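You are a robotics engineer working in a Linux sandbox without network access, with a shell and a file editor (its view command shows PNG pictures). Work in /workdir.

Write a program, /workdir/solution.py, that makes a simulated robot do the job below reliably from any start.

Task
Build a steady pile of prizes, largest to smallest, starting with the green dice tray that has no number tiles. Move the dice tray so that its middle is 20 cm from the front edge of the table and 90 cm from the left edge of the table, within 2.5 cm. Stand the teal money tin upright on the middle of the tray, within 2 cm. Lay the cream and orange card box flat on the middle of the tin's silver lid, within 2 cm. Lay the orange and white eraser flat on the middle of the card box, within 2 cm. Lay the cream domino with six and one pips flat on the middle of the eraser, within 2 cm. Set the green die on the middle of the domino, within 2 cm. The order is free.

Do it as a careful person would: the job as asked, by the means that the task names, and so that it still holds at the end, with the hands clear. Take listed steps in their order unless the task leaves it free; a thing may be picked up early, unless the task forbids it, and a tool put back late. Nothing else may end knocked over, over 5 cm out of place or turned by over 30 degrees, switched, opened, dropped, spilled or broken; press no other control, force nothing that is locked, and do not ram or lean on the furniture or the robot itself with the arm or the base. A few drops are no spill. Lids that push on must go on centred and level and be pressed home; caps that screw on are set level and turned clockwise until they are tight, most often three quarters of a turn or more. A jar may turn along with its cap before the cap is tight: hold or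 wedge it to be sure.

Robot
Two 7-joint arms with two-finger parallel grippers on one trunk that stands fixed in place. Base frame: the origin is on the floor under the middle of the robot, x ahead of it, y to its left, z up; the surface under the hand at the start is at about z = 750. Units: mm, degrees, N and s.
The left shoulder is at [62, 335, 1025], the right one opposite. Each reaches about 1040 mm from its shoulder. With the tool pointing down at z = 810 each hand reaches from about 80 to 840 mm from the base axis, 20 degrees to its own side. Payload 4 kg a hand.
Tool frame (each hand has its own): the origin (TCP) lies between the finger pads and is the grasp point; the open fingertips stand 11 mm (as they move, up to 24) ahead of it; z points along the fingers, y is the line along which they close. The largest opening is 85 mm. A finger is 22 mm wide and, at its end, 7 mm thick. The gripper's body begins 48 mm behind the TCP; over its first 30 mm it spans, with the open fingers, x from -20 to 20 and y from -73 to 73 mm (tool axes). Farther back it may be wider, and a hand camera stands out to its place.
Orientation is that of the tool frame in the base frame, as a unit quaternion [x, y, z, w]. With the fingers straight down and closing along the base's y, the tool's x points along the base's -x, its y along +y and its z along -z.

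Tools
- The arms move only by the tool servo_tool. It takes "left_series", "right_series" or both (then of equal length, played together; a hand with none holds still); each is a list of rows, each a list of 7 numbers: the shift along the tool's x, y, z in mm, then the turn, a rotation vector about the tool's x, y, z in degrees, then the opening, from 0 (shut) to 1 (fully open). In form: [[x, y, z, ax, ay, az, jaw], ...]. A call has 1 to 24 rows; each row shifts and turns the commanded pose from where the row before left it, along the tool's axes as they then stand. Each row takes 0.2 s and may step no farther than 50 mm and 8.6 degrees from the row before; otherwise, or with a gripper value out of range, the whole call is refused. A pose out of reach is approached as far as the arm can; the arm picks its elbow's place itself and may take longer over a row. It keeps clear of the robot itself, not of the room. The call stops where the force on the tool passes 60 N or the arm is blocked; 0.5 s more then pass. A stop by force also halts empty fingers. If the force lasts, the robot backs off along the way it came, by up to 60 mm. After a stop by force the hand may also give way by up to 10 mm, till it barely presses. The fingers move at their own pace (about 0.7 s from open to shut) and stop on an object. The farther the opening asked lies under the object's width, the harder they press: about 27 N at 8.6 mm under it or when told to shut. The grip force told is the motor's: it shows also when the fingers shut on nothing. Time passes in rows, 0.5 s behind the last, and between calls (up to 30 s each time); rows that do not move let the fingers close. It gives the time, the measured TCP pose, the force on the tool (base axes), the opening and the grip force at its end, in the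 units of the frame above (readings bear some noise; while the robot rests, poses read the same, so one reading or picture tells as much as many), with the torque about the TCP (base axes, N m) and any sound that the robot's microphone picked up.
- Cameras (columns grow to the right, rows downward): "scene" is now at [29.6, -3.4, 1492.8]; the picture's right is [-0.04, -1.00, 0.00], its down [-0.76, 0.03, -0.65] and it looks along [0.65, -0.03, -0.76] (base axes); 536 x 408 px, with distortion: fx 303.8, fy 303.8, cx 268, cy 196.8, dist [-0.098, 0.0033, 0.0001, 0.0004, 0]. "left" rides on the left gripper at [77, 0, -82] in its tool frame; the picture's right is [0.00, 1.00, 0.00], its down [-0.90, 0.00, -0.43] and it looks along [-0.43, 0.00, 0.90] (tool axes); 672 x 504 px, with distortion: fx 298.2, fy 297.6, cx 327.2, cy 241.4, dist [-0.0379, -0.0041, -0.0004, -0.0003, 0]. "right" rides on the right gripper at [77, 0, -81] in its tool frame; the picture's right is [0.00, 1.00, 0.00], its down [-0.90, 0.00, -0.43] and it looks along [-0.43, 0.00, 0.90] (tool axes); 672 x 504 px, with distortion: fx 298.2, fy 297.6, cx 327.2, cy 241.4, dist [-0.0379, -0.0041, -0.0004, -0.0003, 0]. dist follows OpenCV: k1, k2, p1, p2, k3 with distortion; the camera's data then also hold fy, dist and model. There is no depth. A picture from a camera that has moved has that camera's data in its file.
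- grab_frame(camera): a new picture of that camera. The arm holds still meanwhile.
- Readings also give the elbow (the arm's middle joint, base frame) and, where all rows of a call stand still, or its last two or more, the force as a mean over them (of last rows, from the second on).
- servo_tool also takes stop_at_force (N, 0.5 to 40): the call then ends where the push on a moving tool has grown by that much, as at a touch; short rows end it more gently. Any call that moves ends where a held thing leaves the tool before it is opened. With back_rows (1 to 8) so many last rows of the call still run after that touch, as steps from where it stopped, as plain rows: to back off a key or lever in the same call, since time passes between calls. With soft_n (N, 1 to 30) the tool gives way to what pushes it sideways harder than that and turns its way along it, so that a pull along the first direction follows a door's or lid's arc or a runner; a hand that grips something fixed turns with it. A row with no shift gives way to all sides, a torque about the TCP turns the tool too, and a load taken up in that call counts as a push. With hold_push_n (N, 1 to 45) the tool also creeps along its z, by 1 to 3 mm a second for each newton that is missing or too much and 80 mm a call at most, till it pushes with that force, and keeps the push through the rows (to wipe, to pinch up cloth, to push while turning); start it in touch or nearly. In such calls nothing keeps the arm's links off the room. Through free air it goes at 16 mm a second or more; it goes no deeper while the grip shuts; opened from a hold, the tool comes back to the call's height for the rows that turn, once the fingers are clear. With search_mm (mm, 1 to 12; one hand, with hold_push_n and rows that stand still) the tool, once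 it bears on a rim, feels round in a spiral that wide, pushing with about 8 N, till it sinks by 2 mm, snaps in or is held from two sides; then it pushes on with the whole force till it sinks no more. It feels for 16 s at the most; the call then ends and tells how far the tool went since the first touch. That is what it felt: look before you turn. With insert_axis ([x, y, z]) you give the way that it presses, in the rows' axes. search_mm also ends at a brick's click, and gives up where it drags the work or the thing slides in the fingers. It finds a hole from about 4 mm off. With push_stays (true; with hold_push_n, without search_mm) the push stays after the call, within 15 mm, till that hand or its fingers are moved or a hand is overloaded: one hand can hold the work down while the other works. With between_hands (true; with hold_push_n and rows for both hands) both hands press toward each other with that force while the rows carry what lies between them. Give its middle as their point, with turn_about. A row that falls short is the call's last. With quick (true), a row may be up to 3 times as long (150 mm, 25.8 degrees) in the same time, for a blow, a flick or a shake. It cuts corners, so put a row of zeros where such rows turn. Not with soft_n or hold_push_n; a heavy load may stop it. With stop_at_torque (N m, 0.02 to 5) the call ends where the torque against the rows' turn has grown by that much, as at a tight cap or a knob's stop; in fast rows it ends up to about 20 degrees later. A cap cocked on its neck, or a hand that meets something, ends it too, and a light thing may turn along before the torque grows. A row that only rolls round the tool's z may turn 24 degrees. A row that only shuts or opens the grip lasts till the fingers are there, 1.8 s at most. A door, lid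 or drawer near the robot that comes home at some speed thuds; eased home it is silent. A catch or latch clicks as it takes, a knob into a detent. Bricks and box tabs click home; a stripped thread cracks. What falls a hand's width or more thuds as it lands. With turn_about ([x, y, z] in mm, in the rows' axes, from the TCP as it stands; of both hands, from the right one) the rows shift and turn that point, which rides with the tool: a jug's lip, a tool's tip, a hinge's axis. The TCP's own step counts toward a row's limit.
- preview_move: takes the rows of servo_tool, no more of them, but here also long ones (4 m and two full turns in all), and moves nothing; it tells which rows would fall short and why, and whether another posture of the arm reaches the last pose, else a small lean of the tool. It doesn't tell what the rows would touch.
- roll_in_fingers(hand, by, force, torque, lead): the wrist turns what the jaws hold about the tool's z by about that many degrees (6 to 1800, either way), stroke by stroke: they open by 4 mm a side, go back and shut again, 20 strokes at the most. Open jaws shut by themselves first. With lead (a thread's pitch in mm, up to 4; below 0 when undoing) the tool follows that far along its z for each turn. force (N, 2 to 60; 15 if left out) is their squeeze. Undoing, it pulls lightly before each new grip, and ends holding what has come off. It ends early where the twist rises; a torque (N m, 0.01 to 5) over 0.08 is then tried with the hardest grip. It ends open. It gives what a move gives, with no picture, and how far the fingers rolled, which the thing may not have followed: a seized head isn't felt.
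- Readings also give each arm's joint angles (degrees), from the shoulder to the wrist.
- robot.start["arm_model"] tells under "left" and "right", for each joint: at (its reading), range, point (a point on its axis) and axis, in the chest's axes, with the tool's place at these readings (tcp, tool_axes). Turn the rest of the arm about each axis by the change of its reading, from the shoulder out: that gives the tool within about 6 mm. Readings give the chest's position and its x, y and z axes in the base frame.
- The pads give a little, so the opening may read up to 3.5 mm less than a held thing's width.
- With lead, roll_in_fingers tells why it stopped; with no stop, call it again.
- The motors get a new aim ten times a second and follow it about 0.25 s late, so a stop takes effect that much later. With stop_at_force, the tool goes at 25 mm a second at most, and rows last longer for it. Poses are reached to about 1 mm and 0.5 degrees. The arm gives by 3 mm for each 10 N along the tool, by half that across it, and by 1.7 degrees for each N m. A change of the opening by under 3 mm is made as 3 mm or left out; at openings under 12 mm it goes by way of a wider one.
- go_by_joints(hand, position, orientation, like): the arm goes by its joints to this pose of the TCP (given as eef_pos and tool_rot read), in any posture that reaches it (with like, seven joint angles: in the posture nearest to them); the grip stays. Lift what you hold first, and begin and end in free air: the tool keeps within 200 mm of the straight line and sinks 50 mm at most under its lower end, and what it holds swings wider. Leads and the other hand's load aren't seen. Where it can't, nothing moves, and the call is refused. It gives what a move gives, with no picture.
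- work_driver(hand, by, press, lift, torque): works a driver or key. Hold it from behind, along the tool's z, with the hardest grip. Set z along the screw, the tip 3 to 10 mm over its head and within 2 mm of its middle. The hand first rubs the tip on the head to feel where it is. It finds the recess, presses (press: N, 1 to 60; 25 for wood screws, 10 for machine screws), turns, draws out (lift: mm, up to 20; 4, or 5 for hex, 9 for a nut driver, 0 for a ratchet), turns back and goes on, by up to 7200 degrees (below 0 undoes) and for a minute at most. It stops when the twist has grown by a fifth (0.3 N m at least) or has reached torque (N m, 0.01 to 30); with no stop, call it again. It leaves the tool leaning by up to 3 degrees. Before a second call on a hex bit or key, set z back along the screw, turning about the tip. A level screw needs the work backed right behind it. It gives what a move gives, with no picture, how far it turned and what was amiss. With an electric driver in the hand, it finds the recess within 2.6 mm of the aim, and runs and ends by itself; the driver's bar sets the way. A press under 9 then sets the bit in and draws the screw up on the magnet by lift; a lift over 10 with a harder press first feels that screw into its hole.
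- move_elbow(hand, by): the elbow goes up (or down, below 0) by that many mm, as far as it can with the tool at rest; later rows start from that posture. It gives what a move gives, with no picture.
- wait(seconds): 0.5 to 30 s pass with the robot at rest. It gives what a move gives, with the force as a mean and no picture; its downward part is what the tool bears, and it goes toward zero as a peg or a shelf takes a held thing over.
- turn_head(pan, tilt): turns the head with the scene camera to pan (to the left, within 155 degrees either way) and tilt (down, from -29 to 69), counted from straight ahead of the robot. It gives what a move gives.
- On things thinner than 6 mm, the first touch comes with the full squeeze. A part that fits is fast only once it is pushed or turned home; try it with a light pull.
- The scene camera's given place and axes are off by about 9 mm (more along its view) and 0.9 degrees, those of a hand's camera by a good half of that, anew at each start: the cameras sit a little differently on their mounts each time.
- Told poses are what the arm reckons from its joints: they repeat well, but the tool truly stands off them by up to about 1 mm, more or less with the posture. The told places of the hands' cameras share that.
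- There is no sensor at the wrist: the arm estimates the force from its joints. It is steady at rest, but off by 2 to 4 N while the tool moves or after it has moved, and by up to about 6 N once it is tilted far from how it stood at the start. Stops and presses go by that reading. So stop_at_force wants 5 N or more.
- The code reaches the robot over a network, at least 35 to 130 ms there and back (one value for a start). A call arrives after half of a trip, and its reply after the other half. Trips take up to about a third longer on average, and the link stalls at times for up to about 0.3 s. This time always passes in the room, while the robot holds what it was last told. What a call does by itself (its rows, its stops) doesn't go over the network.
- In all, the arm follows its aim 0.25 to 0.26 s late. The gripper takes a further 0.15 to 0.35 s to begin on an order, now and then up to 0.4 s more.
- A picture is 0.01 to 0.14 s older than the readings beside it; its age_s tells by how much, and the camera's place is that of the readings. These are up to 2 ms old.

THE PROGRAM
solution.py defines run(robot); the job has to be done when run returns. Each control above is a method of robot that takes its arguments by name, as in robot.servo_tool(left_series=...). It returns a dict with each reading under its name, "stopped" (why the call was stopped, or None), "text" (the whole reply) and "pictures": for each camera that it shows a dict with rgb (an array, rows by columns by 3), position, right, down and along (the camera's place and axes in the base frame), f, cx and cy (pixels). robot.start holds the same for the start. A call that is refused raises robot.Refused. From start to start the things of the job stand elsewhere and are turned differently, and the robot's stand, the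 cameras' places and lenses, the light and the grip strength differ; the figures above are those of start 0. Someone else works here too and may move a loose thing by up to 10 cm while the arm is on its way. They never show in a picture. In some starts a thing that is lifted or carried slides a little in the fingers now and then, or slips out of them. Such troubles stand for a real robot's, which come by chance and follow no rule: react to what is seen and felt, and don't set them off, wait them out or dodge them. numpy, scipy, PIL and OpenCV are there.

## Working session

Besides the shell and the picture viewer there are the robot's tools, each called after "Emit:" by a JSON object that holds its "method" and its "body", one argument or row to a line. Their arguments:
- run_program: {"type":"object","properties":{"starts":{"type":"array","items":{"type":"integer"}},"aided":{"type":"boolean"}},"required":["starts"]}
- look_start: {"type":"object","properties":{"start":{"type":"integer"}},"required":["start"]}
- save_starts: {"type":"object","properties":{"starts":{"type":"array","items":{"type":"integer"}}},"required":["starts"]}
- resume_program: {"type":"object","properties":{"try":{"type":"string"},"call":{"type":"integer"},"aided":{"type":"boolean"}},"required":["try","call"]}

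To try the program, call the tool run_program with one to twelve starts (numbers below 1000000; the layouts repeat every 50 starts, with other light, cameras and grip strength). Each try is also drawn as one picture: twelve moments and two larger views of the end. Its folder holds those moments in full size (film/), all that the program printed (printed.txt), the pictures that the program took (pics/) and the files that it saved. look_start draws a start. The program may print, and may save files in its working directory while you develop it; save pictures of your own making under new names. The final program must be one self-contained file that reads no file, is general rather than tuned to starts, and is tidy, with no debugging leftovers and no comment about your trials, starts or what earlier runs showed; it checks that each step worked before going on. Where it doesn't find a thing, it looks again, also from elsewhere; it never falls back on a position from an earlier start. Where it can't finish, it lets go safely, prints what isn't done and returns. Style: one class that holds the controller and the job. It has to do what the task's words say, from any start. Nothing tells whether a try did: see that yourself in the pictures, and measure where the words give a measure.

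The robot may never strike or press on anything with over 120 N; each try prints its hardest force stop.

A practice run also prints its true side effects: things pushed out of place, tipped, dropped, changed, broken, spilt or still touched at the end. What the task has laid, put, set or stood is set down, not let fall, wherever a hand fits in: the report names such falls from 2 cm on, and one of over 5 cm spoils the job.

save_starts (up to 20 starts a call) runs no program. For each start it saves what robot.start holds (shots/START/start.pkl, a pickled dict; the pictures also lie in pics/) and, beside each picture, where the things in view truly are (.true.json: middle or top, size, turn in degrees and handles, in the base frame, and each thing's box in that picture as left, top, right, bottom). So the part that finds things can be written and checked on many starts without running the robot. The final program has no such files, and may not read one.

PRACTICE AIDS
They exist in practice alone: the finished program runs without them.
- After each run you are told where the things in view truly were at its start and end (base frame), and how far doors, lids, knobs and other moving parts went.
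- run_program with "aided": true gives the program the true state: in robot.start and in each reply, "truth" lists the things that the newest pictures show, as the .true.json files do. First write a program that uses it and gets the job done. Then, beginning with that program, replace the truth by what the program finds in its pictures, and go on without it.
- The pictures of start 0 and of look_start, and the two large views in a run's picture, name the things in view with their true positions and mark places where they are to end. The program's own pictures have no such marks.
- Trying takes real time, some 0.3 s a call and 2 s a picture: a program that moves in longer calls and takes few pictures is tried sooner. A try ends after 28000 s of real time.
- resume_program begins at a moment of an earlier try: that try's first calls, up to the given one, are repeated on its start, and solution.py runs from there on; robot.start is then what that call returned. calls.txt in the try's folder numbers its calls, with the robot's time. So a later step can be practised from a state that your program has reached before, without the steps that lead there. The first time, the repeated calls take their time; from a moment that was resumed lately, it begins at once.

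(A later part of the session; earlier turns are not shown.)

```bash
cd /workdir && sed -n 1,330p dev/main.py
```

```text
"""Piles up the prizes: dice tray, money tin, card box, eraser, domino and green die.

The hand cameras survey the table, which gives their own mounting errors, the table's edges
and a height map of all that stands on it. Each prize is then found by matching a drawing of
its top face, taken with a grasp that keeps clear of its neighbours, set down by touch and
checked from above. Units are mm, degrees and N; places are in the base frame.
"""
import itertools
from types import SimpleNamespace

import cv2
import numpy as np
from scipy import fft
from scipy.optimize import least_squares
from scipy.spatial.transform import Rotation, Slerp

# The job and the table.
TABLE_Z = 750.0
FROM_FRONT, FROM_LEFT = 200.0, 900.0
EDGE_ROUNDING = 4.0     # seen from above, the padded edge ends this far inside the true one
ATTEMPTS = 12           # for each prize
LENIENT = 1.6           # widens a prize's tolerance once setting it again would be a bother

# The robot.
SIDE = {"left": 1, "right": -1}
SHOULDER = np.array([62.0, 335.0, 1025.0])
WRIST_TO_TCP = 309.0
EASY_REACH = 695.0      # from shoulder to wrist
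CAMERA = np.array([77.0, 0.0, -82.0])
# The parts behind the fingers as boxes in tool axes, each as its spans in x, y and z.
HAND_PARTS = (((-20, 20), (-66, 66), (-100, -78)), ((-38, 38), (-38, 38), (-150, -102)),
              ((-55, -30), (-20, 20), (-124, -83)), ((66, 103), (-20, 20), (-120, -82)),
              ((38, 86), (-46, 46), (-168, -143)))
FULL_GAP = 85.0
TRAVEL_Z = 1000.0       # an empty hand crosses the table above this height
HOVER = 60.0            # over a grasp
CARRY_CLEARANCE = 18.0
FLAT = 30               # prizes lower than this may be taken at a slant and slid by their top
CRAMPED = 25            # from this risk of a grasp on, the prize is first freed
EASY_TILT = 40          # at the pile; a prize that needs much more is first brought nearer
# Poses of the left hand as x, y, z, yaw and tilt; the right hand's are their mirror images.
PARK = (400, 480, 1100, 0, 10)
SURVEY = ((450, 700, 1090, 30, 15), (330, 400, 1090, 10, 10), (700, 470, 1060, 25, 35),
          (720, 130, 1060, -25, 35), (540, 270, 1090, 0, 20), (380, 120, 1080, -35, 10))
SURVEY_SHIFTS = ((0, 0, 0), (-70, 60, 20), (30, -70, 0))

# The height map.
MAP_MIDDLE, MAP_HALF, MAP_CELL = np.array([700.0, 0.0]), (240, 440), 2.5
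MAP_LEVELS = (0, 5, 10, 15, 21, 28, 36, 46, 60, 80, 100, 130, 170, 220, 280)

LEATHER, FELT, WOOD, SILVER = (95, 50, 48), (42, 100, 62), (205, 155, 90), (150, 145, 135)
CREAM, ORANGE, RUST, INK = (235, 237, 225), (250, 145, 60), (190, 110, 70), (45, 55, 50)

# The prizes from the bottom up, each in its own axes.
#   size      along x, y and z
#   deck      height and colour of the surface that bears the next prize
#   face      the top face as patches (x, y, size x, size y, colour); None is left out of matching
#   inner     size of the part of the face that is also matched without the outline
#   side      colour of the side walls, where they are matched too
#   symmetry  the turn after which the face looks the same
#   grain     mm a pixel for searching
#   sure      least match score that counts as found
#   grips     (x, y, yaw of the tool, width, height of the fingertips over the prize's foot)
#   squeeze   how far under its width the fingers are sent
#   within    how far off its place it may lie before it is set again
PRIZES = (
    dict(name="dice tray", size=(190, 240, 38), deck=(6, FELT),
         face=[(0, 0, 190, 240, WOOD)], well=(174, 224),
         inner=(190, 240), side=(150, 105, 60), symmetry=180, grain=4.0, sure=0.68,
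         grips=[(0, 115, 0, 8, 9), (0, -115, 0, 8, 9), (90, 0, 90, 8, 9), (-90, 0, 90, 8, 9)],
         squeeze=8, within=12),
    dict(name="money tin", size=(75, 105, 90), deck=(90, SILVER),
         face=[(0, 0, 75, 105, SILVER), (0, 0, 3.5, 30, INK)],
         inner=(20, 50), side=(40, 130, 135), symmetry=180, grain=2.5, sure=0.48,
         grips=[(0, 0, 90, 75, 42)],
         squeeze=17, within=9),
    dict(name="card box", size=(92, 68, 20), deck=(20, CREAM),
         face=[(-52, 0, 12, 60, CREAM), (0, 0, 92, 68, CREAM), (33, 0, 17, 68, RUST),
               (-33.5, 0, 5, 68, RUST), (-23, 0, 3, 44, (160, 170, 165)), (-41, 0, 3, 14, INK),
               (3, 0, 10, 10, (210, 160, 130))]
         + [(3 + 13 * np.cos(a), 13 * np.sin(a), 4.5, 4.5, INK) for a in np.radians(range(0, 360, 30))],
         inner=(86, 62), side=(150, 145, 135), symmetry=360, grain=2.5, sure=0.58,
         grips=[(0, 0, 0, 68, 2), (12, 0, 0, 68, 2), (-12, 0, 0, 68, 2)],
         squeeze=4.5, within=8),
    dict(name="eraser", size=(22, 62, 12), deck=(12, CREAM),
         face=[(0, 0, 22, 62, CREAM), (0, 10, 22, 37, ORANGE), (0, 11, 4, 28, (200, 105, 50))],
         inner=(18, 58), side=(170, 140, 110), symmetry=360, grain=2.0, sure=0.66,
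         grips=[(0, 0, 0, 62, 2), (0, 0, 90, 22, 2), (0, 10, 90, 22, 2), (0, -10, 90, 22, 2)],
         squeeze=10, within=7),
    dict(name="domino", size=(24, 48, 8), deck=(8, CREAM),
         face=[(0, 0, 24, 48, CREAM), (0, 0, 20, 1, (130, 130, 120)), (0, -12, 3.2, 3.2, INK)]
         + [(x, y, 3.2, 3.2, INK) for x in (-5.7, 0, 5.7) for y in (6.3, 17.7)],
         inner=(20, 44), side=(170, 170, 160), symmetry=360, grain=1.5, sure=0.52,
         grips=[(0, 0, 0, 48, 2), (0, 0, 90, 24, 2), (0, 8, 90, 24, 2), (0, -8, 90, 24, 2)],
         squeeze=10, within=5),
    dict(name="green die", size=(16, 16, 16), deck=(16, CREAM),
         face=[(0, 0, 16, 16, (60, 125, 72)), (0, 0, 12, 12, (105, 162, 112))]
         + [(x, y, 3.2, 3.2, (170, 210, 172)) for x in (-4, 4) for y in (-4, 4)],
         inner=None, side=(50, 100, 58), symmetry=90, grain=1.5, sure=0.45,
         grips=[(0, 0, 0, 16, 2), (0, 0, 90, 16, 2)],
         squeeze=10, within=5),
)


class PileBuilder:
    """The controller and the job. A pose is (position, axes); a place is [x, y, foot z, yaw]."""

    def __init__(self, robot):
        self.robot = robot
        self.state = dict(robot.start)
        self.gap = {hand: min(FULL_GAP, self.state[f"{hand}_finger_gap"]) for hand in SIDE}
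        self.parked = set()
        self.mounts = {}
        self.survey_views = []
        self.heights = np.full([2 * n + 1 for n in MAP_HALF], TABLE_Z + MAP_LEVELS[-1], np.float32)
        self.goal = None
        self.prizes = [SimpleNamespace(**{'well': None, **spec}, place=None, laid=False, attempts=0, failed_grasps=[])
                       for spec in PRIZES]
        self.pile = []

    # ---------------------------------------------------------------- geometry

    @staticmethod
    def wrap(angle, period=360.0):
        return (angle + period / 2) % period - period / 2

    @staticmethod
    def turn(yaw):
        return Rotation.from_euler("z", yaw, degrees=True).as_matrix()

    @staticmethod
    def tool_axes(yaw, tilt):
        """Fingers down with the camera on the far side, tipped forward by tilt, then turned by yaw."""
        return Rotation.from_euler("ZY", [yaw, -tilt], degrees=True).as_matrix() @ np.diag([1.0, -1.0, -1.0])

    @staticmethod
    def fingertip(gap):
        """How far the fingertips stand ahead of the TCP; they swing on links as they close."""
        link = 57.15
        return 11 + np.sqrt(link ** 2 - (gap / 2 - 5.5) ** 2) - np.sqrt(link ** 2 - (FULL_GAP / 2 - 5.5) ** 2)

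    @staticmethod
    def wrist_from_shoulder(hand, pose):
        return pose[0] - WRIST_TO_TCP * pose[1][:, 2] - SHOULDER * [1, SIDE[hand], 1]

    def overreach(self, hand, pose):
        distance = np.linalg.norm(self.wrist_from_shoulder(hand, pose))
        return max(0.0, distance - EASY_REACH, 330 - distance)

    @staticmethod
    def raised(pose, by):
        return pose[0] + [0, 0, by], pose[1]

    def finger_sections(self, gap):
        """Cuts through one finger and its links: tool z, half the size in x, inner y, outer y."""
        tip, pad = self.fingertip(gap), gap / 2
        return np.array([(tip, 11, pad, pad + 7), (tip - 33, 11, pad, pad + 8), (tip - 42, 14, pad, pad + 22),
                         (tip - 58, 20, max(pad - 8, 0), pad + 31), (-78, 20, 0, 66)])

    def hand_points(self, gap):
        """Points all over the fingers and the hand, in tool axes."""
        cuts = self.finger_sections(gap)
        cuts = np.vstack([np.linspace(a, b, 6, endpoint=False) for a, b in zip(cuts, cuts[1:])])
        points = [(x * half, side * y, z) for z, half, inner, outer in cuts for x in (-1, -0.5, 0, 0.5, 1)
                  for y in np.linspace(inner, outer, 3) for side in (-1, 1)]
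        for part in HAND_PARTS:
            points += itertools.product(*(np.linspace(a, b, (b - a) // 20 + 2) for a, b in part))
        return np.array(points)

    def body_points(self, hand, pose, hand_points):
        """The hand's points at this pose, and points under the wrist and the forearm."""
        position, axes = pose
        wrist = position - WRIST_TO_TCP * axes[:, 2]
        to_elbow = [0, 0, 150] - self.wrist_from_shoulder(hand, pose)
        spine = np.vstack([np.linspace(position - 170 * axes[:, 2], wrist, 7),
                           wrist + np.outer(range(25, 226, 25), to_elbow / np.linalg.norm(to_elbow))])
        radii = np.interp(np.linalg.norm(spine - wrist, axis=1), [0, 70], [64, 44])
        rays = np.array([ray for ray in itertools.product((-1, 0, 1), (-1, 0, 1), (-1, 0)) if any(ray)])
        arm = spine[:, None] + radii[:, None, None] * rays / np.linalg.norm(rays, axis=1, keepdims=True)
        return np.vstack([position + hand_points @ axes.T, arm.reshape(-1, 3)])

    def foot_points(self, prize, place):
        xs, ys = (np.linspace(-size / 2, size / 2, size // 10 + 2) for size in prize.size[:2])
        return place[:3] + np.array(list(itertools.product(xs, ys, [0]))) @ self.turn(place[3]).T

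    # ---------------------------------------------------------------- motion

    def pose(self, hand):
        return (np.array(self.state[f"{hand}_eef_pos"], float),
                Rotation.from_quat(self.state[f"{hand}_tool_rot"]).as_matrix())

    def command(self, control, **arguments):
        """Runs one control and keeps its readings. Returns why it was stopped, or None."""
        try:
            reply = control(**arguments)
        except self.robot.Refused as refusal:
            return f"refused: {refusal}"
        self.state.update(reply)
        return reply["stopped"]

    def series(self, hand, poses):
        """The servo rows that lead from the present pose through the given ones."""
        chain = [self.pose(hand), *poses]
        rows = [[*(axes.T @ (goal - start)), *Rotation.from_matrix(axes.T @ goal_axes).as_rotvec(degrees=True),
                 self.gap[hand] / FULL_GAP] for (start, axes), (goal, goal_axes) in zip(chain, chain[1:])]
        return {f"{hand}_series": np.array(rows).tolist()}

    def glide(self, hand, *poses, step=35.0):
        """Moves through the poses, easing in and out. Tells whether the hand got to the last one."""
        chain = [self.pose(hand), *poses]
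        points = np.array([position for position, _ in chain])
        turns = Rotation.from_matrix([axes for _, axes in chain])
        effort = np.maximum(np.linalg.norm(np.diff(points, axis=0), axis=1) / step,
                            np.degrees((turns[:-1].inv() * turns[1:]).magnitude()) / 7)
        marks = np.r_[0, np.cumsum(effort + 1e-6)]
        calls = int(np.ceil(1.5 * marks[-1] / 24))
        rows = int(np.ceil(1.5 * marks[-1] / calls))
        share = np.arange(1, rows + 1) / rows
        for call in range(calls):
            at = (call + share ** 2 * (3 - 2 * share)) / calls * marks[-1]
            leg = zip(np.column_stack([np.interp(at, marks, column) for column in points.T]),
                      Slerp(marks, turns)(at).as_matrix())
            if self.command(self.robot.servo_tool, **self.series(hand, leg)):
                return False
        return np.linalg.norm(self.pose(hand)[0] - points[-1]) < 5

    def feel(self, hand, pose, step, force):
        """Creeps to the pose until the hand touches something. Returns why it was stopped, or None."""
        start = self.pose(hand)[0]
        rows = int(np.clip(np.ceil(np.linalg.norm(pose[0] - start) / step), 1, 24))
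        leg = [(position, pose[1]) for position in np.linspace(start, pose[0], rows + 1)[1:]]
        return self.command(self.robot.servo_tool, **self.series(hand, leg), stop_at_force=force)

    def set_gap(self, hand, gap):
        self.gap[hand] = float(np.clip(gap, 0, FULL_GAP))
        self.command(self.robot.servo_tool, **{f"{hand}_series": [[0, 0, 0, 0, 0, 0, self.gap[hand] / FULL_GAP]]})

    def can_follow(self, hand, poses):
        try:
            return f"{hand} hand would fall short" not in self.robot.preview_move(**self.series(hand, poses))
        except self.robot.Refused:
            return False

    def backed_off(self, hand, pose):
        """The pose drawn back along the fingers to the height for travel, kept within easy reach."""
        position, axes = pose
        back = -axes[:, 2] + [0, 0, 0.2]
        position = position + back * max(0.0, TRAVEL_Z - position[2]) / back[2]
        wrist = self.wrist_from_shoulder(hand, (position, axes))
        distance = np.linalg.norm(wrist)
        return position + wrist * [1, 1, 0] * (np.clip(distance, 380, EASY_REACH + 10) / distance - 1), axes

    def travel(self, hand, pose):
        """Takes the empty hand up, across in a posture that leaves every joint room, and down to the pose."""
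        self.parked.discard(hand)
        if self.pose(hand)[0][2] < TRAVEL_Z - 10:
            self.glide(hand, self.backed_off(hand, self.pose(hand)), step=45)
        position, axes = above = self.backed_off(hand, pose)
        wrist = self.wrist_from_shoulder(hand, above)
        bearing = np.degrees(np.arctan2(wrist[1], wrist[0]))
        yaw = np.degrees(np.arctan2(axes[0, 1], -axes[1, 1]))
        tilt = np.degrees(np.arcsin(axes[2, 0]))
        mirror = -SIDE[hand]
        posture = np.array([mirror * bearing - 22, 35, -28, 80, 12, 70 - tilt, mirror * self.wrap(yaw - bearing) - 8])
        stop = self.command(self.robot.go_by_joints, hand=hand, position=position.tolist(),
                            orientation=Rotation.from_matrix(axes).as_quat().tolist(), like=posture.tolist())
        if stop and not self.glide(hand, above):
            return False
        return np.allclose(position, pose[0]) or self.glide(hand, pose, step=45)

    def station(self, hand, x, y, z, yaw, tilt):
        return np.array([x, y * SIDE[hand], z], float), self.tool_axes(yaw * SIDE[hand], tilt)

    def park(self, hand):
        if hand not in self.parked and self.travel(hand, self.station(hand, *PARK)):
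            self.parked.add(hand)

    def make_room_for(self, hand):
        self.park("left" if hand == "right" else "right")

    # ---------------------------------------------------------------- pictures

    def photo(self, hand):
        self.command(self.robot.wait, seconds=0.5)
        picture = self.robot.grab_frame(camera=hand)["pictures"][hand]
        lens = np.array([[picture["f"], 0, picture["cx"]],
                         [0, picture.get("fy", picture["f"]), picture["cy"]], [0, 0, 1]])
        told_axes = np.column_stack([picture["right"], picture["down"], picture["along"]])
        view = SimpleNamespace(
            rgb=cv2.undistort(picture["rgb"], lens, np.array(picture.get("dist", [0] * 5), float)), lens=lens,
            told=(np.array(picture["position"], float), Rotation.from_matrix(told_axes).as_matrix()),
            tool=self.pose(hand), gap=min(FULL_GAP, self.state[f"{hand}_finger_gap"]))
        self.aim(view, self.mounts.get(hand, np.zeros(6)))
        self.mask_fingers(view, 3 if hand in self.mounts else 30)
        return view

    @staticmethod
    def aim(view, mount):
        """Places the view's camera: as told, then shifted and turned by the error of its mount."""
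        view.origin = view.told[0] + view.told[1] @ mount[:3]
        view.axes = view.told[1] @ Rotation.from_rotvec(mount[3:], degrees=True).as_matrix()

    @staticmethod
    def project(view, points):
        seen = (points - view.origin) @ view.axes @ view.lens.T
        return seen[..., :2] / np.maximum(seen[..., 2:], 3.0)

    @staticmethod
    def unproject(view, pixels, z):
        rays = np.column_stack([pixels, np.ones(len(pixels))]) @ np.linalg.inv(view.lens).T @ view.axes.T
        return view.origin + rays * (z - view.origin[2]) / rays[:, 2:]

    def mask_fingers(self, view, margin):
        """Marks the pixels that the hand itself leaves clear."""
        cuts = self.finger_sections(view.gap)
        parts = [[(x * half, side * y, z) for z, half, *span in pair for x in (-1, 1) for y in span]
                 for pair in zip(cuts, cuts[1:]) for side in (-1, 1)]
        parts.append(list(itertools.product((-20, 20), (-40, 40), (-52, -78))))
        view.clear = np.zeros(view.rgb.shape[:2], np.uint8)
        view.clear[2:-2, 2:-2] = 255
        for part in parts:
            self.hide(view, view.tool[0] + np.array(part) @ view.tool[1].T, margin)

    def hide(self, view, corners, margin):
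        """Leaves the pixels of a convex body out of all matching."""
        outline = cv2.convexHull(self.project(view, corners).astype(np.int32))
        cv2.fillConvexPoly(view.clear, outline, 0)
        cv2.polylines(view.clear, [outline], True, 0, 2 * margin)

    @staticmethod
```

```bash
cd /workdir && sed -n 330,660p dev/main.py
```

```text
    @staticmethod
    def plan_view(view, image, middle, half, cell, z, yaw=0.0):
        """The image as seen from straight above on the plane at z: rows run along x, columns along y."""
        cos, sin = np.cos(np.radians(yaw)), np.sin(np.radians(yaw))
        row, column = cell * np.array([cos, sin, 0]), cell * np.array([-sin, cos, 0])
        corner = np.array([middle[0], middle[1], z]) - half[0] * row - half[1] * column
        warp = view.lens @ view.axes.T @ np.column_stack([column, row, corner - view.origin])
        return cv2.warpPerspective(image, warp, (2 * half[1] + 1, 2 * half[0] + 1),
                                   flags=cv2.INTER_LINEAR | cv2.WARP_INVERSE_MAP)

    @staticmethod
    def shades(rgb):
        """Brightness, redness and blueness on a log scale, where a change of light only shifts them."""
        level = np.log(rgb.astype(np.float32) + 20)
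        return np.dstack([level.mean(axis=2) - 4.7, level[..., 0] - level[..., 1], level[..., 2] - level[..., 1]])

    def calibrate(self, views):
        """Finds the camera's mount error that makes the table top look the same from all views."""
        half, cell, patch = (275, 550), 2.0, 16
        mount = np.zeros(6)
        for reach in (12, 5):
            maps = []
            for view in views:
                self.aim(view, mount)
                shades = self.shades(self.plan_view(view, cv2.GaussianBlur(view.rgb, (0, 0), 0.7),
                                                    MAP_MIDDLE, half, cell, TABLE_Z))
                shades = shades[..., :2] * np.float32([1, 2])
                texture = cv2.GaussianBlur(shades, (0, 0), 1) - cv2.GaussianBlur(shades, (0, 0), 5)
                clear = self.plan_view(view, view.clear, MAP_MIDDLE, half, cell, TABLE_Z)
                whole = cv2.erode(clear, np.ones((2 * patch + 9, 2 * patch + 9), np.uint8), borderValue=0) > 250
                maps.append((view, np.clip(texture, -0.1, 0.1), whole))
            pairs = []
            for (one, texture, whole), (other, other_texture, other_whole) in itertools.combinations(maps, 2):
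                cells = np.argwhere((whole & other_whole)[2 * patch:-2 * patch:patch, 2 * patch:-2 * patch:patch])
                links = [self.track(texture, other_texture, spot, patch, reach) for spot in (cells + 2) * patch]
                links = np.array([link for link in links if link is not None]).reshape(-1, 2, 2)
                points = np.dstack([MAP_MIDDLE + (links - half) * cell, np.full((len(links), 2), TABLE_Z)])
                pairs.append((one, self.project(one, points[:, 0]), other, self.project(other, points[:, 1])))
            for scale in (4, 1):
                mount = least_squares(self.misfit, mount, loss="cauchy", f_scale=scale, args=(views, pairs)).x
        agreeing = np.abs(self.misfit(mount, views, pairs)) < 1.5
        return mount if agreeing.sum() > 200 else None

    @staticmethod
    def track(image, other, spot, patch, reach):
        """A spot of one image and the spot of the other that looks like it, or None."""
        def around(source, radius):
            return source[spot[0] - radius:spot[0] + radius + 1, spot[1] - radius:spot[1] + radius + 1]

        scores = cv2.matchTemplate(around(other, patch + reach), around(image, patch), cv2.TM_CCOEFF_NORMED)
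        i, j = np.unravel_index(scores.argmax(), scores.shape)
        if scores[i, j] < 0.5 or min(i, j) == 0 or max(i, j) == 2 * reach:
            return None
        fine = [0.5 * (a - c) / (a + c - 2 * b - 1e-6) for a, b, c in (scores[i - 1:i + 2, j], scores[i, j - 1:j + 2])]
        return spot, spot + [i - reach, j - reach] + fine

    def misfit(self, mount, views, pairs):
        for view in views:
            self.aim(view, mount)
        gaps = [(self.unproject(one, pixels, TABLE_Z) - self.unproject(other, other_pixels, TABLE_Z))[:, :2].ravel()
                for one, pixels, other, other_pixels in pairs]
        return np.concatenate([*gaps, mount / [5, 5, 5, 0.5, 0.5, 0.5]])

    # ---------------------------------------------------------------- the table

    def survey(self, shift):
        """Photographs the whole table with both hands and brings the height map up to date."""
        self.survey_views = []
        for hand in ("right", "left"):
            self.make_room_for(hand)
            self.set_gap(hand, FULL_GAP)
            views = [self.photo(hand) for station in SURVEY
                     if self.travel(hand, self.station(hand, *np.add(station, [*shift, 0, 0])))]
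            if hand not in self.mounts:
                mount = self.calibrate(views)
                if mount is None:
                    continue
                self.mounts[hand] = mount
            for view in views:
                self.aim(view, self.mounts[hand])
                self.mask_fingers(view, 4)
                self.carve(view)
            self.survey_views += views

    def find_edge(self, middle, half, yaws):
        """The straight edge where the leather begins, going along yaw: a point on it and that yaw, or None."""
        cell, band, best = 2.0, 5, (0.5, None)
        redness = [np.where(view.clear > 0, self.shades(view.rgb)[..., 1], -9) + 9 for view in self.survey_views]
        for yaw in yaws:
            red = np.max([self.plan_view(view, image, middle, half, cell, TABLE_Z, yaw)
                          for view, image in zip(self.survey_views, redness)], axis=0) - 9
            seen = (red > -2).sum(axis=1)
            profile = np.clip((red - 0.1) / 0.15, 0, 1).sum(axis=1) / np.maximum(seen, 1)
            rise = np.convolve(profile, np.repeat([1 / band, -1 / band], band), "valid")
            rise *= seen[:len(rise)] > half[1] / 2
            if rise.max() > best[0]:
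                inward = (rise.argmax() + band - 0.5 - half[0]) * cell - EDGE_ROUNDING
                best = rise.max(), (middle + self.turn(yaw)[:2, 0] * inward, yaw)
        return best[1]

    def find_goal(self):
        """The tray's place, measured from the table's front and left edges, or None."""
        front = self.find_edge(np.array([350.0, 0.0]), (150, 350), np.arange(-15, 15.1, 1))
        front = front and self.find_edge(front[0], (30, 400), front[1] + np.arange(-1, 1.1, 0.25))
        if front is None:
            return None
        point, yaw = front
        inward, leftward = self.turn(yaw)[:2, :2].T
        left = self.find_edge(point + FROM_FRONT * inward + FROM_LEFT * leftward, (150, 90), [yaw - 90])
        if left is None:
            return None
        self.heights[(self.map_points() - point) @ inward < 20] = TABLE_Z
        return np.array([*(left[0] - FROM_LEFT * leftward), TABLE_Z, yaw])

    # ---------------------------------------------------------------- the height map

    @staticmethod
    def map_points():
        return MAP_MIDDLE + MAP_CELL * np.moveaxis(np.mgrid[-MAP_HALF[0]:MAP_HALF[0] + 1,
                                                            -MAP_HALF[1]:MAP_HALF[1] + 1], 0, 2)

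    def carve(self, view):
        """Lowers the height map wherever the view sees through to bare leather."""
        light, red, blue = np.moveaxis(self.shades(cv2.GaussianBlur(view.rgb, (0, 0), 1)), 2, 0)
        reddish = (red > 0.15) & (view.clear > 0)
        if reddish.mean() < 0.02:
            return
        coarse = np.clip(light[::4, ::4] * 80 + 150, 0, 255).astype(np.uint8)
        around = (cv2.resize(cv2.medianBlur(coarse, 51), light.shape[::-1]) - 150.0) / 80
        bare = (reddish & (red > 0.5 * np.median(red[reddish])) & (light < around + 0.35)
                & (np.abs(blue - np.median(blue[reddish])) < 0.18))
        bare = cv2.morphologyEx(bare.astype(np.uint8) * 255, cv2.MORPH_OPEN, np.ones((7, 7), np.uint8))
        for z in TABLE_Z + np.array(MAP_LEVELS):
            if z < view.origin[2] - 80:
                free = self.plan_view(view, bare, MAP_MIDDLE, MAP_HALF, MAP_CELL, z) > 200
                self.heights[free & (self.heights > z)] = z

    def paint(self, heights, prize, place, z, grow):
        """Sets the map to z over the prize's footprint, widened by grow."""
        corners = (np.array(prize.size[:2]) / 2 + grow) * [(1, 1), (1, -1), (-1, -1), (-1, 1)]
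        cells = (place[:2] + corners @ self.turn(place[3])[:2, :2].T - MAP_MIDDLE) / MAP_CELL + MAP_HALF
        cv2.fillConvexPoly(heights, np.round(cells[:, ::-1]).astype(np.int32), float(z))

    def obstacles(self, moving):
        """The height map without the prize that is to be moved and with the others where last seen."""
        heights = self.heights.copy()
        self.paint(heights, moving, moving.place, TABLE_Z, 5)
        for prize in self.prizes:
            if prize is not moving and prize.place is not None:
                shape = np.zeros_like(heights)
                self.paint(shape, prize, prize.place, prize.place[2] + prize.size[2], 0)
                self.paint(shape, prize, prize.place, prize.place[2] + prize.deck[0], -9)
                heights = np.maximum(heights, shape)
        return heights

    @staticmethod
    def sunk(heights, points):
        """How deep each point lies in the height map; below zero it is clear."""
        cells = np.round((points[:, :2] - MAP_MIDDLE) / MAP_CELL + MAP_HALF).astype(int)
        return heights[tuple(np.clip(cells, 0, np.array(heights.shape) - 1).T)] - points[:, 2]

    # ---------------------------------------------------------------- finding the prizes

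    @staticmethod
    def drawing(prize, half):
        """The top face at four pixels a mm, as layers: colour, cover, well, outer window, inner window."""
        length, width = prize.size[:2]
        rim = np.clip(min(length, width) / 4, 5, 12)
        layers = np.zeros((8 * half + 1, 8 * half + 1, 7), np.float32)

        def patch(x, y, size_x, size_y):
            return layers[tuple(slice(round(4 * (half + at) - 2 * size), round(4 * (half + at) + 2 * size))
                                for at, size in ((x, size_x), (y, size_y)))]

        for *box, colour in prize.face:
            patch(*box)[..., :4] = *colour, 1
        for layer, size in enumerate((prize.well, (length + 2 * rim, width + 2 * rim), prize.inner), start=4):
            if size:
                patch(0, 0, *size)[..., layer] = 1
        return layers

    @staticmethod
    def in_perspective(prize, layers, ground, nadir, distance):
        """Adds the walls, well floor and ground that a camera sees from a distance above the nadir pixel."""
        def sunken(image, depth):
            scale = distance / (distance + depth)
            return cv2.warpAffine(image, np.column_stack([scale * np.eye(2), (1 - scale) * nadir[::-1]]), image.shape)

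        cover, well, outer, inner = np.moveaxis(layers[..., 3:], 2, 0)
        height = prize.size[2]
        whole = np.max([sunken(cover, depth) for depth in np.linspace(0, height, 6)], axis=0)
        rgb = layers[..., :3] + (whole - cover)[..., None] * prize.side + (1 - whole)[..., None] * ground
        rgb += (well * sunken(well, height - prize.deck[0]))[..., None] * (prize.deck[1] - rgb)
        return rgb, np.maximum(outer, sunken(outer, min(height, 16))), inner

    def match(self, prize, view, middle, radius, level, cell, yaws, count=1):
        """The best (score, place) pairs for the prize resting on a level (height, colour) near middle."""
        z = level[0] + prize.size[2]
        distance = max(view.origin[2] - z, 50)
        reach = (np.broadcast_to(radius, 2) / cell).astype(int)
        half = int((np.hypot(*prize.size[:2]) / 2 + 22) / cell)
        nadir = half + (view.origin[:2] - middle[:2]) / cell
        drawing = self.drawing(prize, int((half + 1) * cell))
        drawing[..., :5] = cv2.GaussianBlur(drawing[..., :5], (0, 0), max(2.4, 2 * cell))
        blur = max(0.3, 0.4 * cell * view.lens[0, 0] / distance)
        gain = np.float32([0.6, 1, 1])
        picture = self.plan_view(view, cv2.GaussianBlur(view.rgb, (0, 0), blur), middle, reach + half, cell, z)
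        clear = self.plan_view(view, view.clear, middle, reach + half, cell, z) > 250
        shape = [fft.next_fast_len(size, True) for size in clear.shape]

        def spectra(rgb, window):
            shades = np.moveaxis(self.shades(rgb) * gain, 2, 0)
            return fft.rfft2(np.array([window, *(shades * window), (shades ** 2).sum(axis=0) * window]), shape)

        def likeness(rgb, window, hue_weight):
            enough = min(0.6 * window.sum(), 0.9 * (distance / cell) ** 2)
            return self.correlate(seen, spectra(rgb, window), shape, reach, hue_weight, enough)

        seen = spectra(picture, clear.astype(np.float32))
        inner_share = 0.75 if level[1] == CREAM else 0.5    # outlines hardly show on the pale prizes
        scores = []
        for yaw in yaws:
            warp = cv2.getRotationMatrix2D((0, 0), -yaw, 4 * cell)
            warp[:, 2] = len(drawing) // 2 - warp[:, :2] @ [half, half]
            turned = cv2.warpAffine(drawing, warp, (2 * half + 1, 2 * half + 1),
                                    flags=cv2.INTER_NEAREST | cv2.WARP_INVERSE_MAP)
            rgb, outer, inner = self.in_perspective(prize, turned, level[1], nadir, distance)
            score = likeness(rgb, outer, 2.0)
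            scores.append(score + inner_share * (likeness(rgb, inner, 0.0) - score) if prize.inner else score)
        scores, found = np.array(scores), []
        apart = int(0.6 * max(prize.size[:2]) / cell)
        for _ in range(count):
            k, i, j = np.unravel_index(scores.argmax(), scores.shape)
            found.append((scores[k, i, j], np.array([*(middle[:2] + ([i, j] - reach) * cell), level[0], yaws[k]])))
            scores[:, max(0, i - apart):i + apart + 1, max(0, j - apart):j + apart + 1] = -1
        return found

    @staticmethod
    def correlate(seen, drawn, shape, reach, hue_weight, enough):
        """Normalised correlation of two windowed images at all shifts, from their spectra.

        Faint contrast, a wrong mean hue and fewer than enough pixels in view each lower the score.
        """
        drawn = drawn.conj()
        products = np.concatenate([seen * drawn[0], seen[0] * drawn[1:], [(seen[1:4] * drawn[1:4]).sum(axis=0)]])
        sums = fft.irfft2(products, shape)[:, :2 * reach[0] + 1, :2 * reach[1] + 1]
        area, seen_sum, drawn_sum = np.maximum(sums[0], 1), sums[1:4], sums[5:8]
        seen_spread = sums[4] - (seen_sum ** 2).sum(axis=0) / area
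        drawn_spread = sums[8] - (drawn_sum ** 2).sum(axis=0) / area
        shared = sums[9] - (seen_sum * drawn_sum).sum(axis=0) / area
        seen_spread += 0.05 * drawn_spread + hue_weight * ((seen_sum - drawn_sum)[1:] ** 2).sum(axis=0) / area
        visible = np.clip(2 * area / enough - 1, 0, 1)
        return visible * shared / np.sqrt(np.maximum(seen_spread * drawn_spread, 1e-3))

    def levels(self):
        """Height and colour of each surface that a prize may rest on."""
        return [(TABLE_Z, LEATHER)] + [(prize.place[2] + prize.deck[0], prize.deck[1]) for prize in self.pile]

    def level_under(self, point):
        inside = [np.all(np.abs((point[:2] - prize.place[:2]) @ self.turn(prize.place[3])[:2, :2])
                         < np.array(prize.size[:2]) / 2 + 2) for prize in self.pile]
        return [level for level, bears in zip(self.levels(), [True, *inside]) if bears][-1]

    def spot(self, prize, view, near, radius, levels, sure):
        """The prize's exact place near a point of the view, or None if no match scores above sure."""
        best = (sure, None)
        for level in levels:
            (_, place), = self.match(prize, view, near, radius, level, prize.grain, np.arange(0, prize.symmetry, 10))
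            (score, place), = self.match(prize, view, place, 4 * prize.grain, level, prize.grain / 3,
                                         place[3] + np.arange(-8, 8.1, 1))
            if score > best[0] and (prize in self.pile or level == self.level_under(place)):
                best = score, place
        return best[1]

    def candidates(self, prize):
        """The likeliest places of the prize in the latest survey."""
        level = self.levels()[0]
        found = [hit for view in self.survey_views
                 for hit in self.match(prize, view, self.unproject(view, [view.lens[:2, 2] - [0, 40]], TABLE_Z)[0],
                                       (260, 340), level, prize.grain, np.arange(0, prize.symmetry, 15), count=2)]
        places = []
        for score, place in sorted(found, key=lambda hit: -hit[0]):
            if score > 0.6 * prize.sure and all(np.linalg.norm(place[:2] - other[:2]) > 60 for other in places):
                places.append(place)
        return places[:3]

    def inspect(self, point, heading=0.0):
        """A close view of the point from as nearly above it as a hand can get, or None."""
        options = []
        for hand, tilt in itertools.product(SIDE, range(15, 61, 5)):
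            bearing = np.degrees(np.arctan2(point[1] - SHOULDER[1] * SIDE[hand], point[0] - SHOULDER[0]))
            yaw = heading + (bearing if tilt > 20 else 0)
            axes = self.tool_axes(yaw, tilt)
            pose = point - 300 * self.tool_axes(yaw, tilt - 15)[:, 2] - axes @ CAMERA, axes
            cost = tilt + 3 * self.overreach(hand, pose) + 0.1 * abs(bearing) + 10 * (hand in self.parked)
            options.append((cost, hand, pose))
        _, hand, pose = min(options, key=lambda option: option[0])
        self.make_room_for(hand)
        if self.gap[hand] < FULL_GAP:
            self.set_gap(hand, FULL_GAP)
        if not self.travel(hand, self.raised(pose, max(0.0, TABLE_Z + 170 - pose[0][2]))):
            return None
        view = self.photo(hand)
        self.carve(view)
        return view

    def look_at(self, prize, guess, heading=0.0):
        """Looks for the prize around a guessed place and notes where it is. Tells whether it was there."""
        view = self.inspect(guess[:3] + [0, 0, prize.size[2]], heading)
        close = self.pile and np.linalg.norm(guess[:2] - self.goal[:2]) < 300
        place = view and self.spot(prize, view, guess, 140, self.levels()[:None if close else 1], prize.sure)
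        if place is None:
            return False
        prize.place = place
        if place[2] > TABLE_Z:
            self.follow_tray(view, prize)
        return True

    def follow_tray(self, view, prize):
        """Finds the tray under the pile and this prize. If it has shifted, so has the pile."""
        for load in [*self.pile[1:], prize]:
            foot = self.foot_points(load, load.place)
            self.hide(view, np.vstack([foot, foot + [0, 0, load.size[2]]]), 3)
        tray = self.pile[0]
        place = self.spot(tray, view, tray.place, 110, self.levels()[:1], tray.sure)
        if place is not None and np.linalg.norm(place[:2] - tray.place[:2]) > 7:
            shift = (place - tray.place) * [1, 1, 0, 0]
            for piled in self.pile:
                piled.place = piled.place + shift

    def locate(self, prize):
```

```bash
cd /workdir && sed -n 660,1000p dev/main.py
```

```text
    def locate(self, prize):
        """Finds the prize: where it was last seen, from several sides, or else anywhere on the table."""
        last, prize.place = prize.place, None
        if last is not None and any(self.look_at(prize, last, heading) for heading in (0, 50, -50)):
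            return True
        for shift in SURVEY_SHIFTS:
            if last is not None or any(shift):
                self.survey(shift)
            if any(self.look_at(prize, guess) for guess in self.candidates(prize)):
                return True
        return False

    # ---------------------------------------------------------------- grasping

    def grasp_pose(self, prize, place, grasp):
        """The tool's pose that has the middle of the pads' contact on the grip point."""
        x, y, _, width, low = grasp.grip
        axes = self.tool_axes(place[3] + grasp.yaw, grasp.tilt)
        pad = np.array(list(itertools.product(np.linspace(-11, 11, 12), [0],
                                              self.fingertip(width) - np.arange(0, 38, 2)))) @ axes.T
        height = low - pad[:, 2].min()
        contact = pad[pad[:, 2] + height < prize.size[2] + 0.1].mean(axis=0)
        return place[:3] + self.turn(place[3]) @ [x, y, 0] + [-contact[0], -contact[1], height], axes

    def plan_grasp(self, prize, places, grips, spares=(24, 14, 8)):
        """The grasp that best keeps clear of everything and within reach at all of the places."""
        heights = self.obstacles(prize)
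        near = cv2.dilate(heights, np.ones((5, 5), np.uint8))
        tilts = sorted(range(-25, 66, 5), key=abs) if prize.size[2] < FLAT else (0, 10, 20)
        best = SimpleNamespace(cost=np.inf)
        for grip, spare in itertools.product(grips, spares):
            gap = min(FULL_GAP, grip[3] + spare)
            points = self.hand_points(gap)
            for hand, flip, tilt in itertools.product(SIDE, (0, 180), tilts):
                grasp = SimpleNamespace(hand=hand, grip=grip, yaw=grip[2] + flip, tilt=tilt, gap=gap, risk=0.0,
                                        source=places[0], target=places[-1])
                grasp.cost = max(tilt, -1.5 * tilt) + spares[0] - spare + 0.5 * min(np.hypot(*grip[:2]), 20)
                grasp.cost += 5 * max(0, tilt - EASY_TILT) * (grasp.target[2] > TABLE_Z)
                grasp.cost += 100 * sum(self.alike(grasp, failed) for failed in prize.failed_grasps)
                for place in places:
                    if grasp.cost >= best.cost:
                        break
                    pose = self.grasp_pose(prize, place, grasp)
                    body = self.body_points(hand, pose, points)
                    reach = max(self.overreach(hand, pose), self.overreach(hand, self.raised(pose, HOVER)))
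                    risk = self.clash(heights, body) + 0.2 * reach ** 2
                    grasp.risk += risk
                    grasp.cost += risk + 3 * reach + self.clash(near, body) / 4
                    grasp.cost += self.strain(hand, pose, place[3] + grasp.yaw)
                best = min(best, grasp, key=lambda option: option.cost)
        return best

    def clash(self, heights, points):
        """A cost for how far the points cut into the height map."""
        return 4 * np.clip(self.sunk(heights, points), 0, 4).sum() ** 0.8

    def strain(self, hand, pose, yaw):
        """A cost for how far the arm must stretch and twist its wrist."""
        wrist = self.wrist_from_shoulder(hand, pose)
        twist = abs(self.wrap(yaw - np.degrees(np.arctan2(wrist[1], wrist[0]))))
        return 0.1 * twist + 3 * max(0, twist - 125) + 0.02 * np.linalg.norm(wrist)

    def alike(self, one, other):
        return (one.hand == other.hand and abs(one.tilt - other.tilt) < 10
                and abs(self.wrap(one.source[3] + one.yaw - other.source[3] - other.yaw)) < 20
                and np.linalg.norm(one.source[:3] - other.source[:3]) < 30)

    def on_table(self, points):
        return (points[..., :2] - self.goal[:2]) @ self.turn(self.goal[3])[:2, 0] > 30 - FROM_FRONT

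    def waypoint(self, prize):
        """The roomiest spot on the table within easy reach, where the prize can be taken afresh."""
        points = self.map_points()
        bare = (self.obstacles(prize) <= TABLE_Z) & self.on_table(points)
        room = cv2.distanceTransform(bare.astype(np.uint8), cv2.DIST_L2, 3) * MAP_CELL
        room -= np.hypot(*prize.size[:2]) / 2
        reach = np.hypot(points[..., 0] - SHOULDER[0], np.abs(points[..., 1]) - SHOULDER[1])
        merit = (np.minimum(room, 80) + 20 * np.minimum(room - 25, 0) - 0.5 * np.maximum(np.abs(reach - 635) - 55, 0)
                 - 0.1 * np.linalg.norm(points - prize.place[:2], axis=2))
        return np.array([*points[np.unravel_index(merit.argmax(), merit.shape)], TABLE_Z, self.goal[3]])

    def plan_transfer(self, prize, target):
        """The grasp for taking the prize to the target and squaring it with that."""
        askew = self.wrap(prize.place[3] - target[3], min(prize.symmetry, 180))
        return self.plan_grasp(prize, [prize.place, np.array([*target[:3], prize.place[3] - askew])], prize.grips)

    def plan_move(self, prize):
        """The grasp for going straight onto the pile or, where that is awkward, to a waypoint."""
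        waypoint = self.waypoint(prize)
        detour = self.plan_transfer(prize, waypoint)
        if prize.place[2] > TABLE_Z:
            return detour
        direct = self.plan_transfer(prize, self.target())
        worth_it = detour.cost + 45 < direct.cost and np.linalg.norm(waypoint[:2] - prize.place[:2]) > 30
        return detour if worth_it else direct

    def plan_slide(self, prize, cost):
        """The press on the prize's top that draws it to where a grasp costs less than this, or None."""
        heights = self.obstacles(prize)
        options = []
        for heading, distance in itertools.product(range(0, 360, 30), (20, 35, 55)):
            end = prize.place + [*(distance * self.turn(heading)[:, 0]), 0]
            way = np.vstack([self.foot_points(prize, place) for place in np.linspace(prize.place, end, 4)[1:]])
            effort = 20 + distance / 2 + self.clash(heights, way + [0, 0, 1]) / 2
            if effort < cost and self.on_table(end) and self.level_under(end)[0] == prize.place[2]:
                options.append((effort + self.plan_grasp(prize, [end], prize.grips).cost, end))
        presses = [(0, 0, yaw, 0, prize.size[2]) for yaw in range(0, 180, 15)]
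        for effort, end in sorted(options, key=lambda option: option[0])[:4]:
            press = self.plan_grasp(prize, [prize.place, end], presses, spares=(0,))
            if effort + press.risk < cost and press.risk < CRAMPED:
                return press
        return None

    def holding(self, prize, grasp):
        width = grasp.grip[3]
        return max(width - 5, width - prize.squeeze + 1.2) < self.state[f"{grasp.hand}_finger_gap"] < width + 6

    def release(self, grasp):
        """Opens the fingers just clear of the prize and draws them straight up."""
        self.set_gap(grasp.hand, grasp.gap)
        self.glide(grasp.hand, self.raised(self.pose(grasp.hand), HOVER), step=15)

    def pick(self, prize, grasp):
        """Brings the fingers round the prize, looking at it on the way, and closes them on it."""
        hand = grasp.hand
        self.make_room_for(hand)
        self.set_gap(hand, FULL_GAP)
        pose, goal = (self.grasp_pose(prize, place, grasp) for place in (prize.place, grasp.target))
        above = prize.size[2] - grasp.grip[4] + 12
        if not (self.travel(hand, self.raised(pose, above + HOVER - 20))
                and self.can_follow(hand, [pose, self.raised(pose, HOVER), self.raised(goal, HOVER), goal])):
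            return False
        if not self.still_there(prize, grasp, 15):
            return False
        self.set_gap(hand, grasp.gap)
        for height, step, leeway in ((above, 5.0, 12), (0.0, 2.5, 5)):
            pose = self.raised(self.grasp_pose(prize, prize.place, grasp), height)
            self.feel(hand, pose, step, force=8)
            blocked = np.linalg.norm(self.pose(hand)[0] - pose[0]) > 3.5
            if not self.still_there(prize, grasp, leeway) or blocked:
                break
        else:
            self.set_gap(hand, grasp.grip[3] - prize.squeeze)
            if self.holding(prize, grasp):
                return True
        self.release(grasp)
        return False

    def slide(self, prize, press):
        """Presses the shut fingers on the prize's top and draws it along."""
        hand = press.hand
        self.make_room_for(hand)
        self.set_gap(hand, FULL_GAP)
        pose = self.grasp_pose(prize, prize.place, press)
        if not (self.travel(hand, self.raised(pose, HOVER)) and self.still_there(prize, press, 10)):
            return
        self.set_gap(hand, 0)
        pose = self.grasp_pose(prize, prize.place, press)
        if self.feel(hand, self.raised(pose, 12), step=3, force=5) or self.feel(hand, self.raised(pose, -4), 1.2, 5):
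            start, axes = self.pose(hand)
            way = np.linspace(start, start + press.target[:3] - press.source[:3], 20)
            self.command(self.robot.servo_tool, **self.series(hand, [(position, axes) for position in way]),
                         hold_push_n=7, insert_axis=(-axes[2]).tolist())
        self.paint(self.heights, prize, prize.place, TABLE_Z, 5)
        self.release(press)

    def still_there(self, prize, grasp, leeway):
        """Checks in the grasping hand's picture that the prize lies as expected, and refines its place."""
        view = self.photo(grasp.hand)
        close = self.pose(grasp.hand)[0][2] < prize.place[2] + prize.size[2] + 20
        place = self.spot(prize, view, prize.place, 110, [self.level_under(prize.place)], 0.8 * prize.sure)
        if place is None:
            return close
        turned = self.wrap(place[3] - prize.place[3], min(prize.symmetry, 180))
        if np.linalg.norm(place[:2] - prize.place[:2]) > leeway + max(prize.size) / 40 or abs(turned) > 15:
            prize.place = place
            return False
        if not close:
            prize.place = np.array([*place[:3], prize.place[3] + turned])
        return True

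    # ---------------------------------------------------------------- carrying and placing

    def carry(self, prize, grasp, start, end, heights):
        """Carries the held prize from one place to just over another, no higher than the way needs."""
        hand = grasp.hand
        heights = cv2.dilate(heights, np.ones((13, 13), np.uint8))
        distance = np.linalg.norm(end[:2] - start[:2])
        places = np.linspace(start, end, int(distance / 10) + 2)
        places[:, 2] = 0
        points = self.hand_points(grasp.grip[3])
        poses = [self.grasp_pose(prize, place, grasp) for place in places]
        needed = np.array([max(self.sunk(heights, self.body_points(hand, pose, points)).max(),
                               self.sunk(heights, self.foot_points(prize, place)).max())
                           for place, pose in zip(places, poses)])
        floor = min(start[2], end[2])
        may_slide = np.clip(prize.size[2] - grasp.grip[4] - CARRY_CLEARANCE, 0, 10)
        needed = np.where(needed > floor + 10, needed + may_slide, np.maximum(needed, floor))
        needed[0] = max(needed[0], self.pose(hand)[0][2] - poses[0][0][2] - CARRY_CLEARANCE, start[2])
        needed[-1] = max(needed[-1], end[2])
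        along = np.linspace(0, distance, len(places))
        ramped = (needed - 2 * np.abs(along[:, None] - along)).max(axis=1)
        arch = np.minimum(np.maximum.accumulate(ramped), np.maximum.accumulate(ramped[::-1])[::-1])
        path = [self.raised(pose, z + CARRY_CLEARANCE) for pose, z in zip(poses, arch)]
        return (self.glide(hand, path[0], step=12) and self.holding(prize, grasp)
                and self.glide(hand, *path[1:], step=28) and self.holding(prize, grasp))

    def set_down(self, prize, grasp, place):
        """Lowers the held prize until it bears on what is under it. Tells whether it does."""
        hand = grasp.hand
        pose = self.grasp_pose(prize, place, grasp)
        if self.pose(hand)[0][2] > pose[0][2] + 24:
            self.feel(hand, self.raised(pose, 18), step=5, force=8)
        early = None
        for _ in range(3):
            if not self.feel(hand, self.raised(pose, -6), step=1.2, force=5) or not self.holding(prize, grasp):
                return False
            height = self.pose(hand)[0][2] - pose[0][2]
            if height < 3.5 or (early is not None and abs(height - early) < 2):
                return height < max(20, prize.size[2] - grasp.grip[4])    # it may have slid in the fingers
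            early = height
            self.glide(hand, self.raised(self.pose(hand), 3), step=2)
        return False

    def transfer(self, prize, grasp):
        """Takes the held prize to its target, or back if that fails. Tells whether it was set down there."""
        home, heights = prize.place, self.obstacles(prize)
        done = self.carry(prize, grasp, home, grasp.target, heights) and self.set_down(prize, grasp, grasp.target)
        if not done and self.holding(prize, grasp):
            prize.failed_grasps.append(grasp)
            if self.carry(prize, grasp, self.under_hand(prize, grasp), home, heights):
                self.set_down(prize, grasp, home)
        if self.holding(prize, grasp) and not done:
            self.feel(grasp.hand, self.grasp_pose(prize, self.under_hand(prize, grasp), grasp), step=4, force=5)
        self.paint(self.heights, prize, home, TABLE_Z, 5)
        prize.place = grasp.target if done else self.under_hand(prize, grasp)
        self.release(grasp)
        return done

    def under_hand(self, prize, grasp):
        """The place that the prize would have if it came straight down from the hand."""
        position, axes = self.pose(grasp.hand)
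        yaw = np.degrees(np.arctan2(axes[0, 1], -axes[1, 1])) - grasp.yaw
        place = np.array([0, 0, 0, prize.place[3] + self.wrap(yaw - prize.place[3])])
        place[:2] = (position - self.grasp_pose(prize, place, grasp)[0])[:2]
        place[2] = self.level_under(place)[0]
        return place

    # ---------------------------------------------------------------- the job

    def target(self):
        """The place for the next prize: the goal, or the middle of the pile's top."""
        if not self.pile:
            return self.goal
        return self.pile[-1].place + [0, 0, self.pile[-1].deck[0], 0]

    def lies_right(self, prize):
        """Whether the prize, as last seen, rests on the middle of its target, and the tray is at the goal."""
        if any(np.linalg.norm(tray.place[:2] - self.goal[:2]) > LENIENT * tray.within for tray in self.pile[:1]):
            return False
        off = prize.place[:3] - self.target()[:3]
        return abs(off[2]) < 1 and np.linalg.norm(off[:2]) < prize.within * (1 if prize.attempts < 5 else LENIENT)

    def top_has_moved(self):
        """Looks at the top of the pile again; if that is out of place, it no longer counts as piled."""
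        top = self.pile.pop()
        if self.locate(top) and self.lies_right(top):
            self.pile.append(top)
            return False
        return True

    def handle(self, prize):
        """One go at moving the prize. If it is boxed in, it is slid clear or the pile is taken down first."""
        prize.attempts += 1
        here = self.plan_grasp(prize, [prize.place], prize.grips)
        if here.risk > CRAMPED and prize.size[2] < FLAT:
            press = self.plan_slide(prize, here.cost)
            if press:
                self.slide(prize, press)
                prize.failed_grasps.append(press)
                return
            if len(self.pile) > 1 and TABLE_Z < prize.place[2] < self.target()[2]:
                if self.set_aside(self.pile.pop()):
                    self.set_aside(prize)
                return
        grasp = self.plan_move(prize)
        if self.pick(prize, grasp):
            prize.laid = self.transfer(prize, grasp)
        else:
            prize.failed_grasps.append(grasp)

    def set_aside(self, prize):
        """Takes the prize off the pile or out of the tray. Tells whether it then lies on the table."""
        while self.locate(prize):
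            if prize.place[2] == TABLE_Z or prize.attempts >= ATTEMPTS:
                return prize.place[2] == TABLE_Z
            self.handle(prize)
        return False

    def build(self):
        """Piles up the prizes. Returns what kept it from finishing, or None."""
        for shift in SURVEY_SHIFTS:
            self.survey(shift)
            if len(self.mounts) == len(SIDE):
                self.goal = self.find_goal()
            if self.goal is not None:
                break
        else:
            return "the table's edges could not be measured"
        while len(self.pile) < len(self.prizes):
            prize = self.prizes[len(self.pile)]
            if not self.locate(prize):
                return f"the {prize.name} was not found"
            if prize.laid and self.lies_right(prize):
                self.pile.append(prize)
            elif prize.attempts >= ATTEMPTS:
                return f"the {prize.name} could not be set in its place"
            elif not (prize.attempts and self.pile and prize.place[2] == TABLE_Z and self.top_has_moved()):
                self.handle(prize)
        return None

    def run(self):
        trouble = self.build()
        for hand in SIDE:
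            self.park(hand)
        if trouble:
            missing = ", ".join(prize.name for prize in self.prizes[len(self.pile):])
            print(f"Stopped: {trouble}. Not piled up: {missing}.")
        else:
            print("The pile is built.")


def run(robot):
    PileBuilder(robot).run()
```

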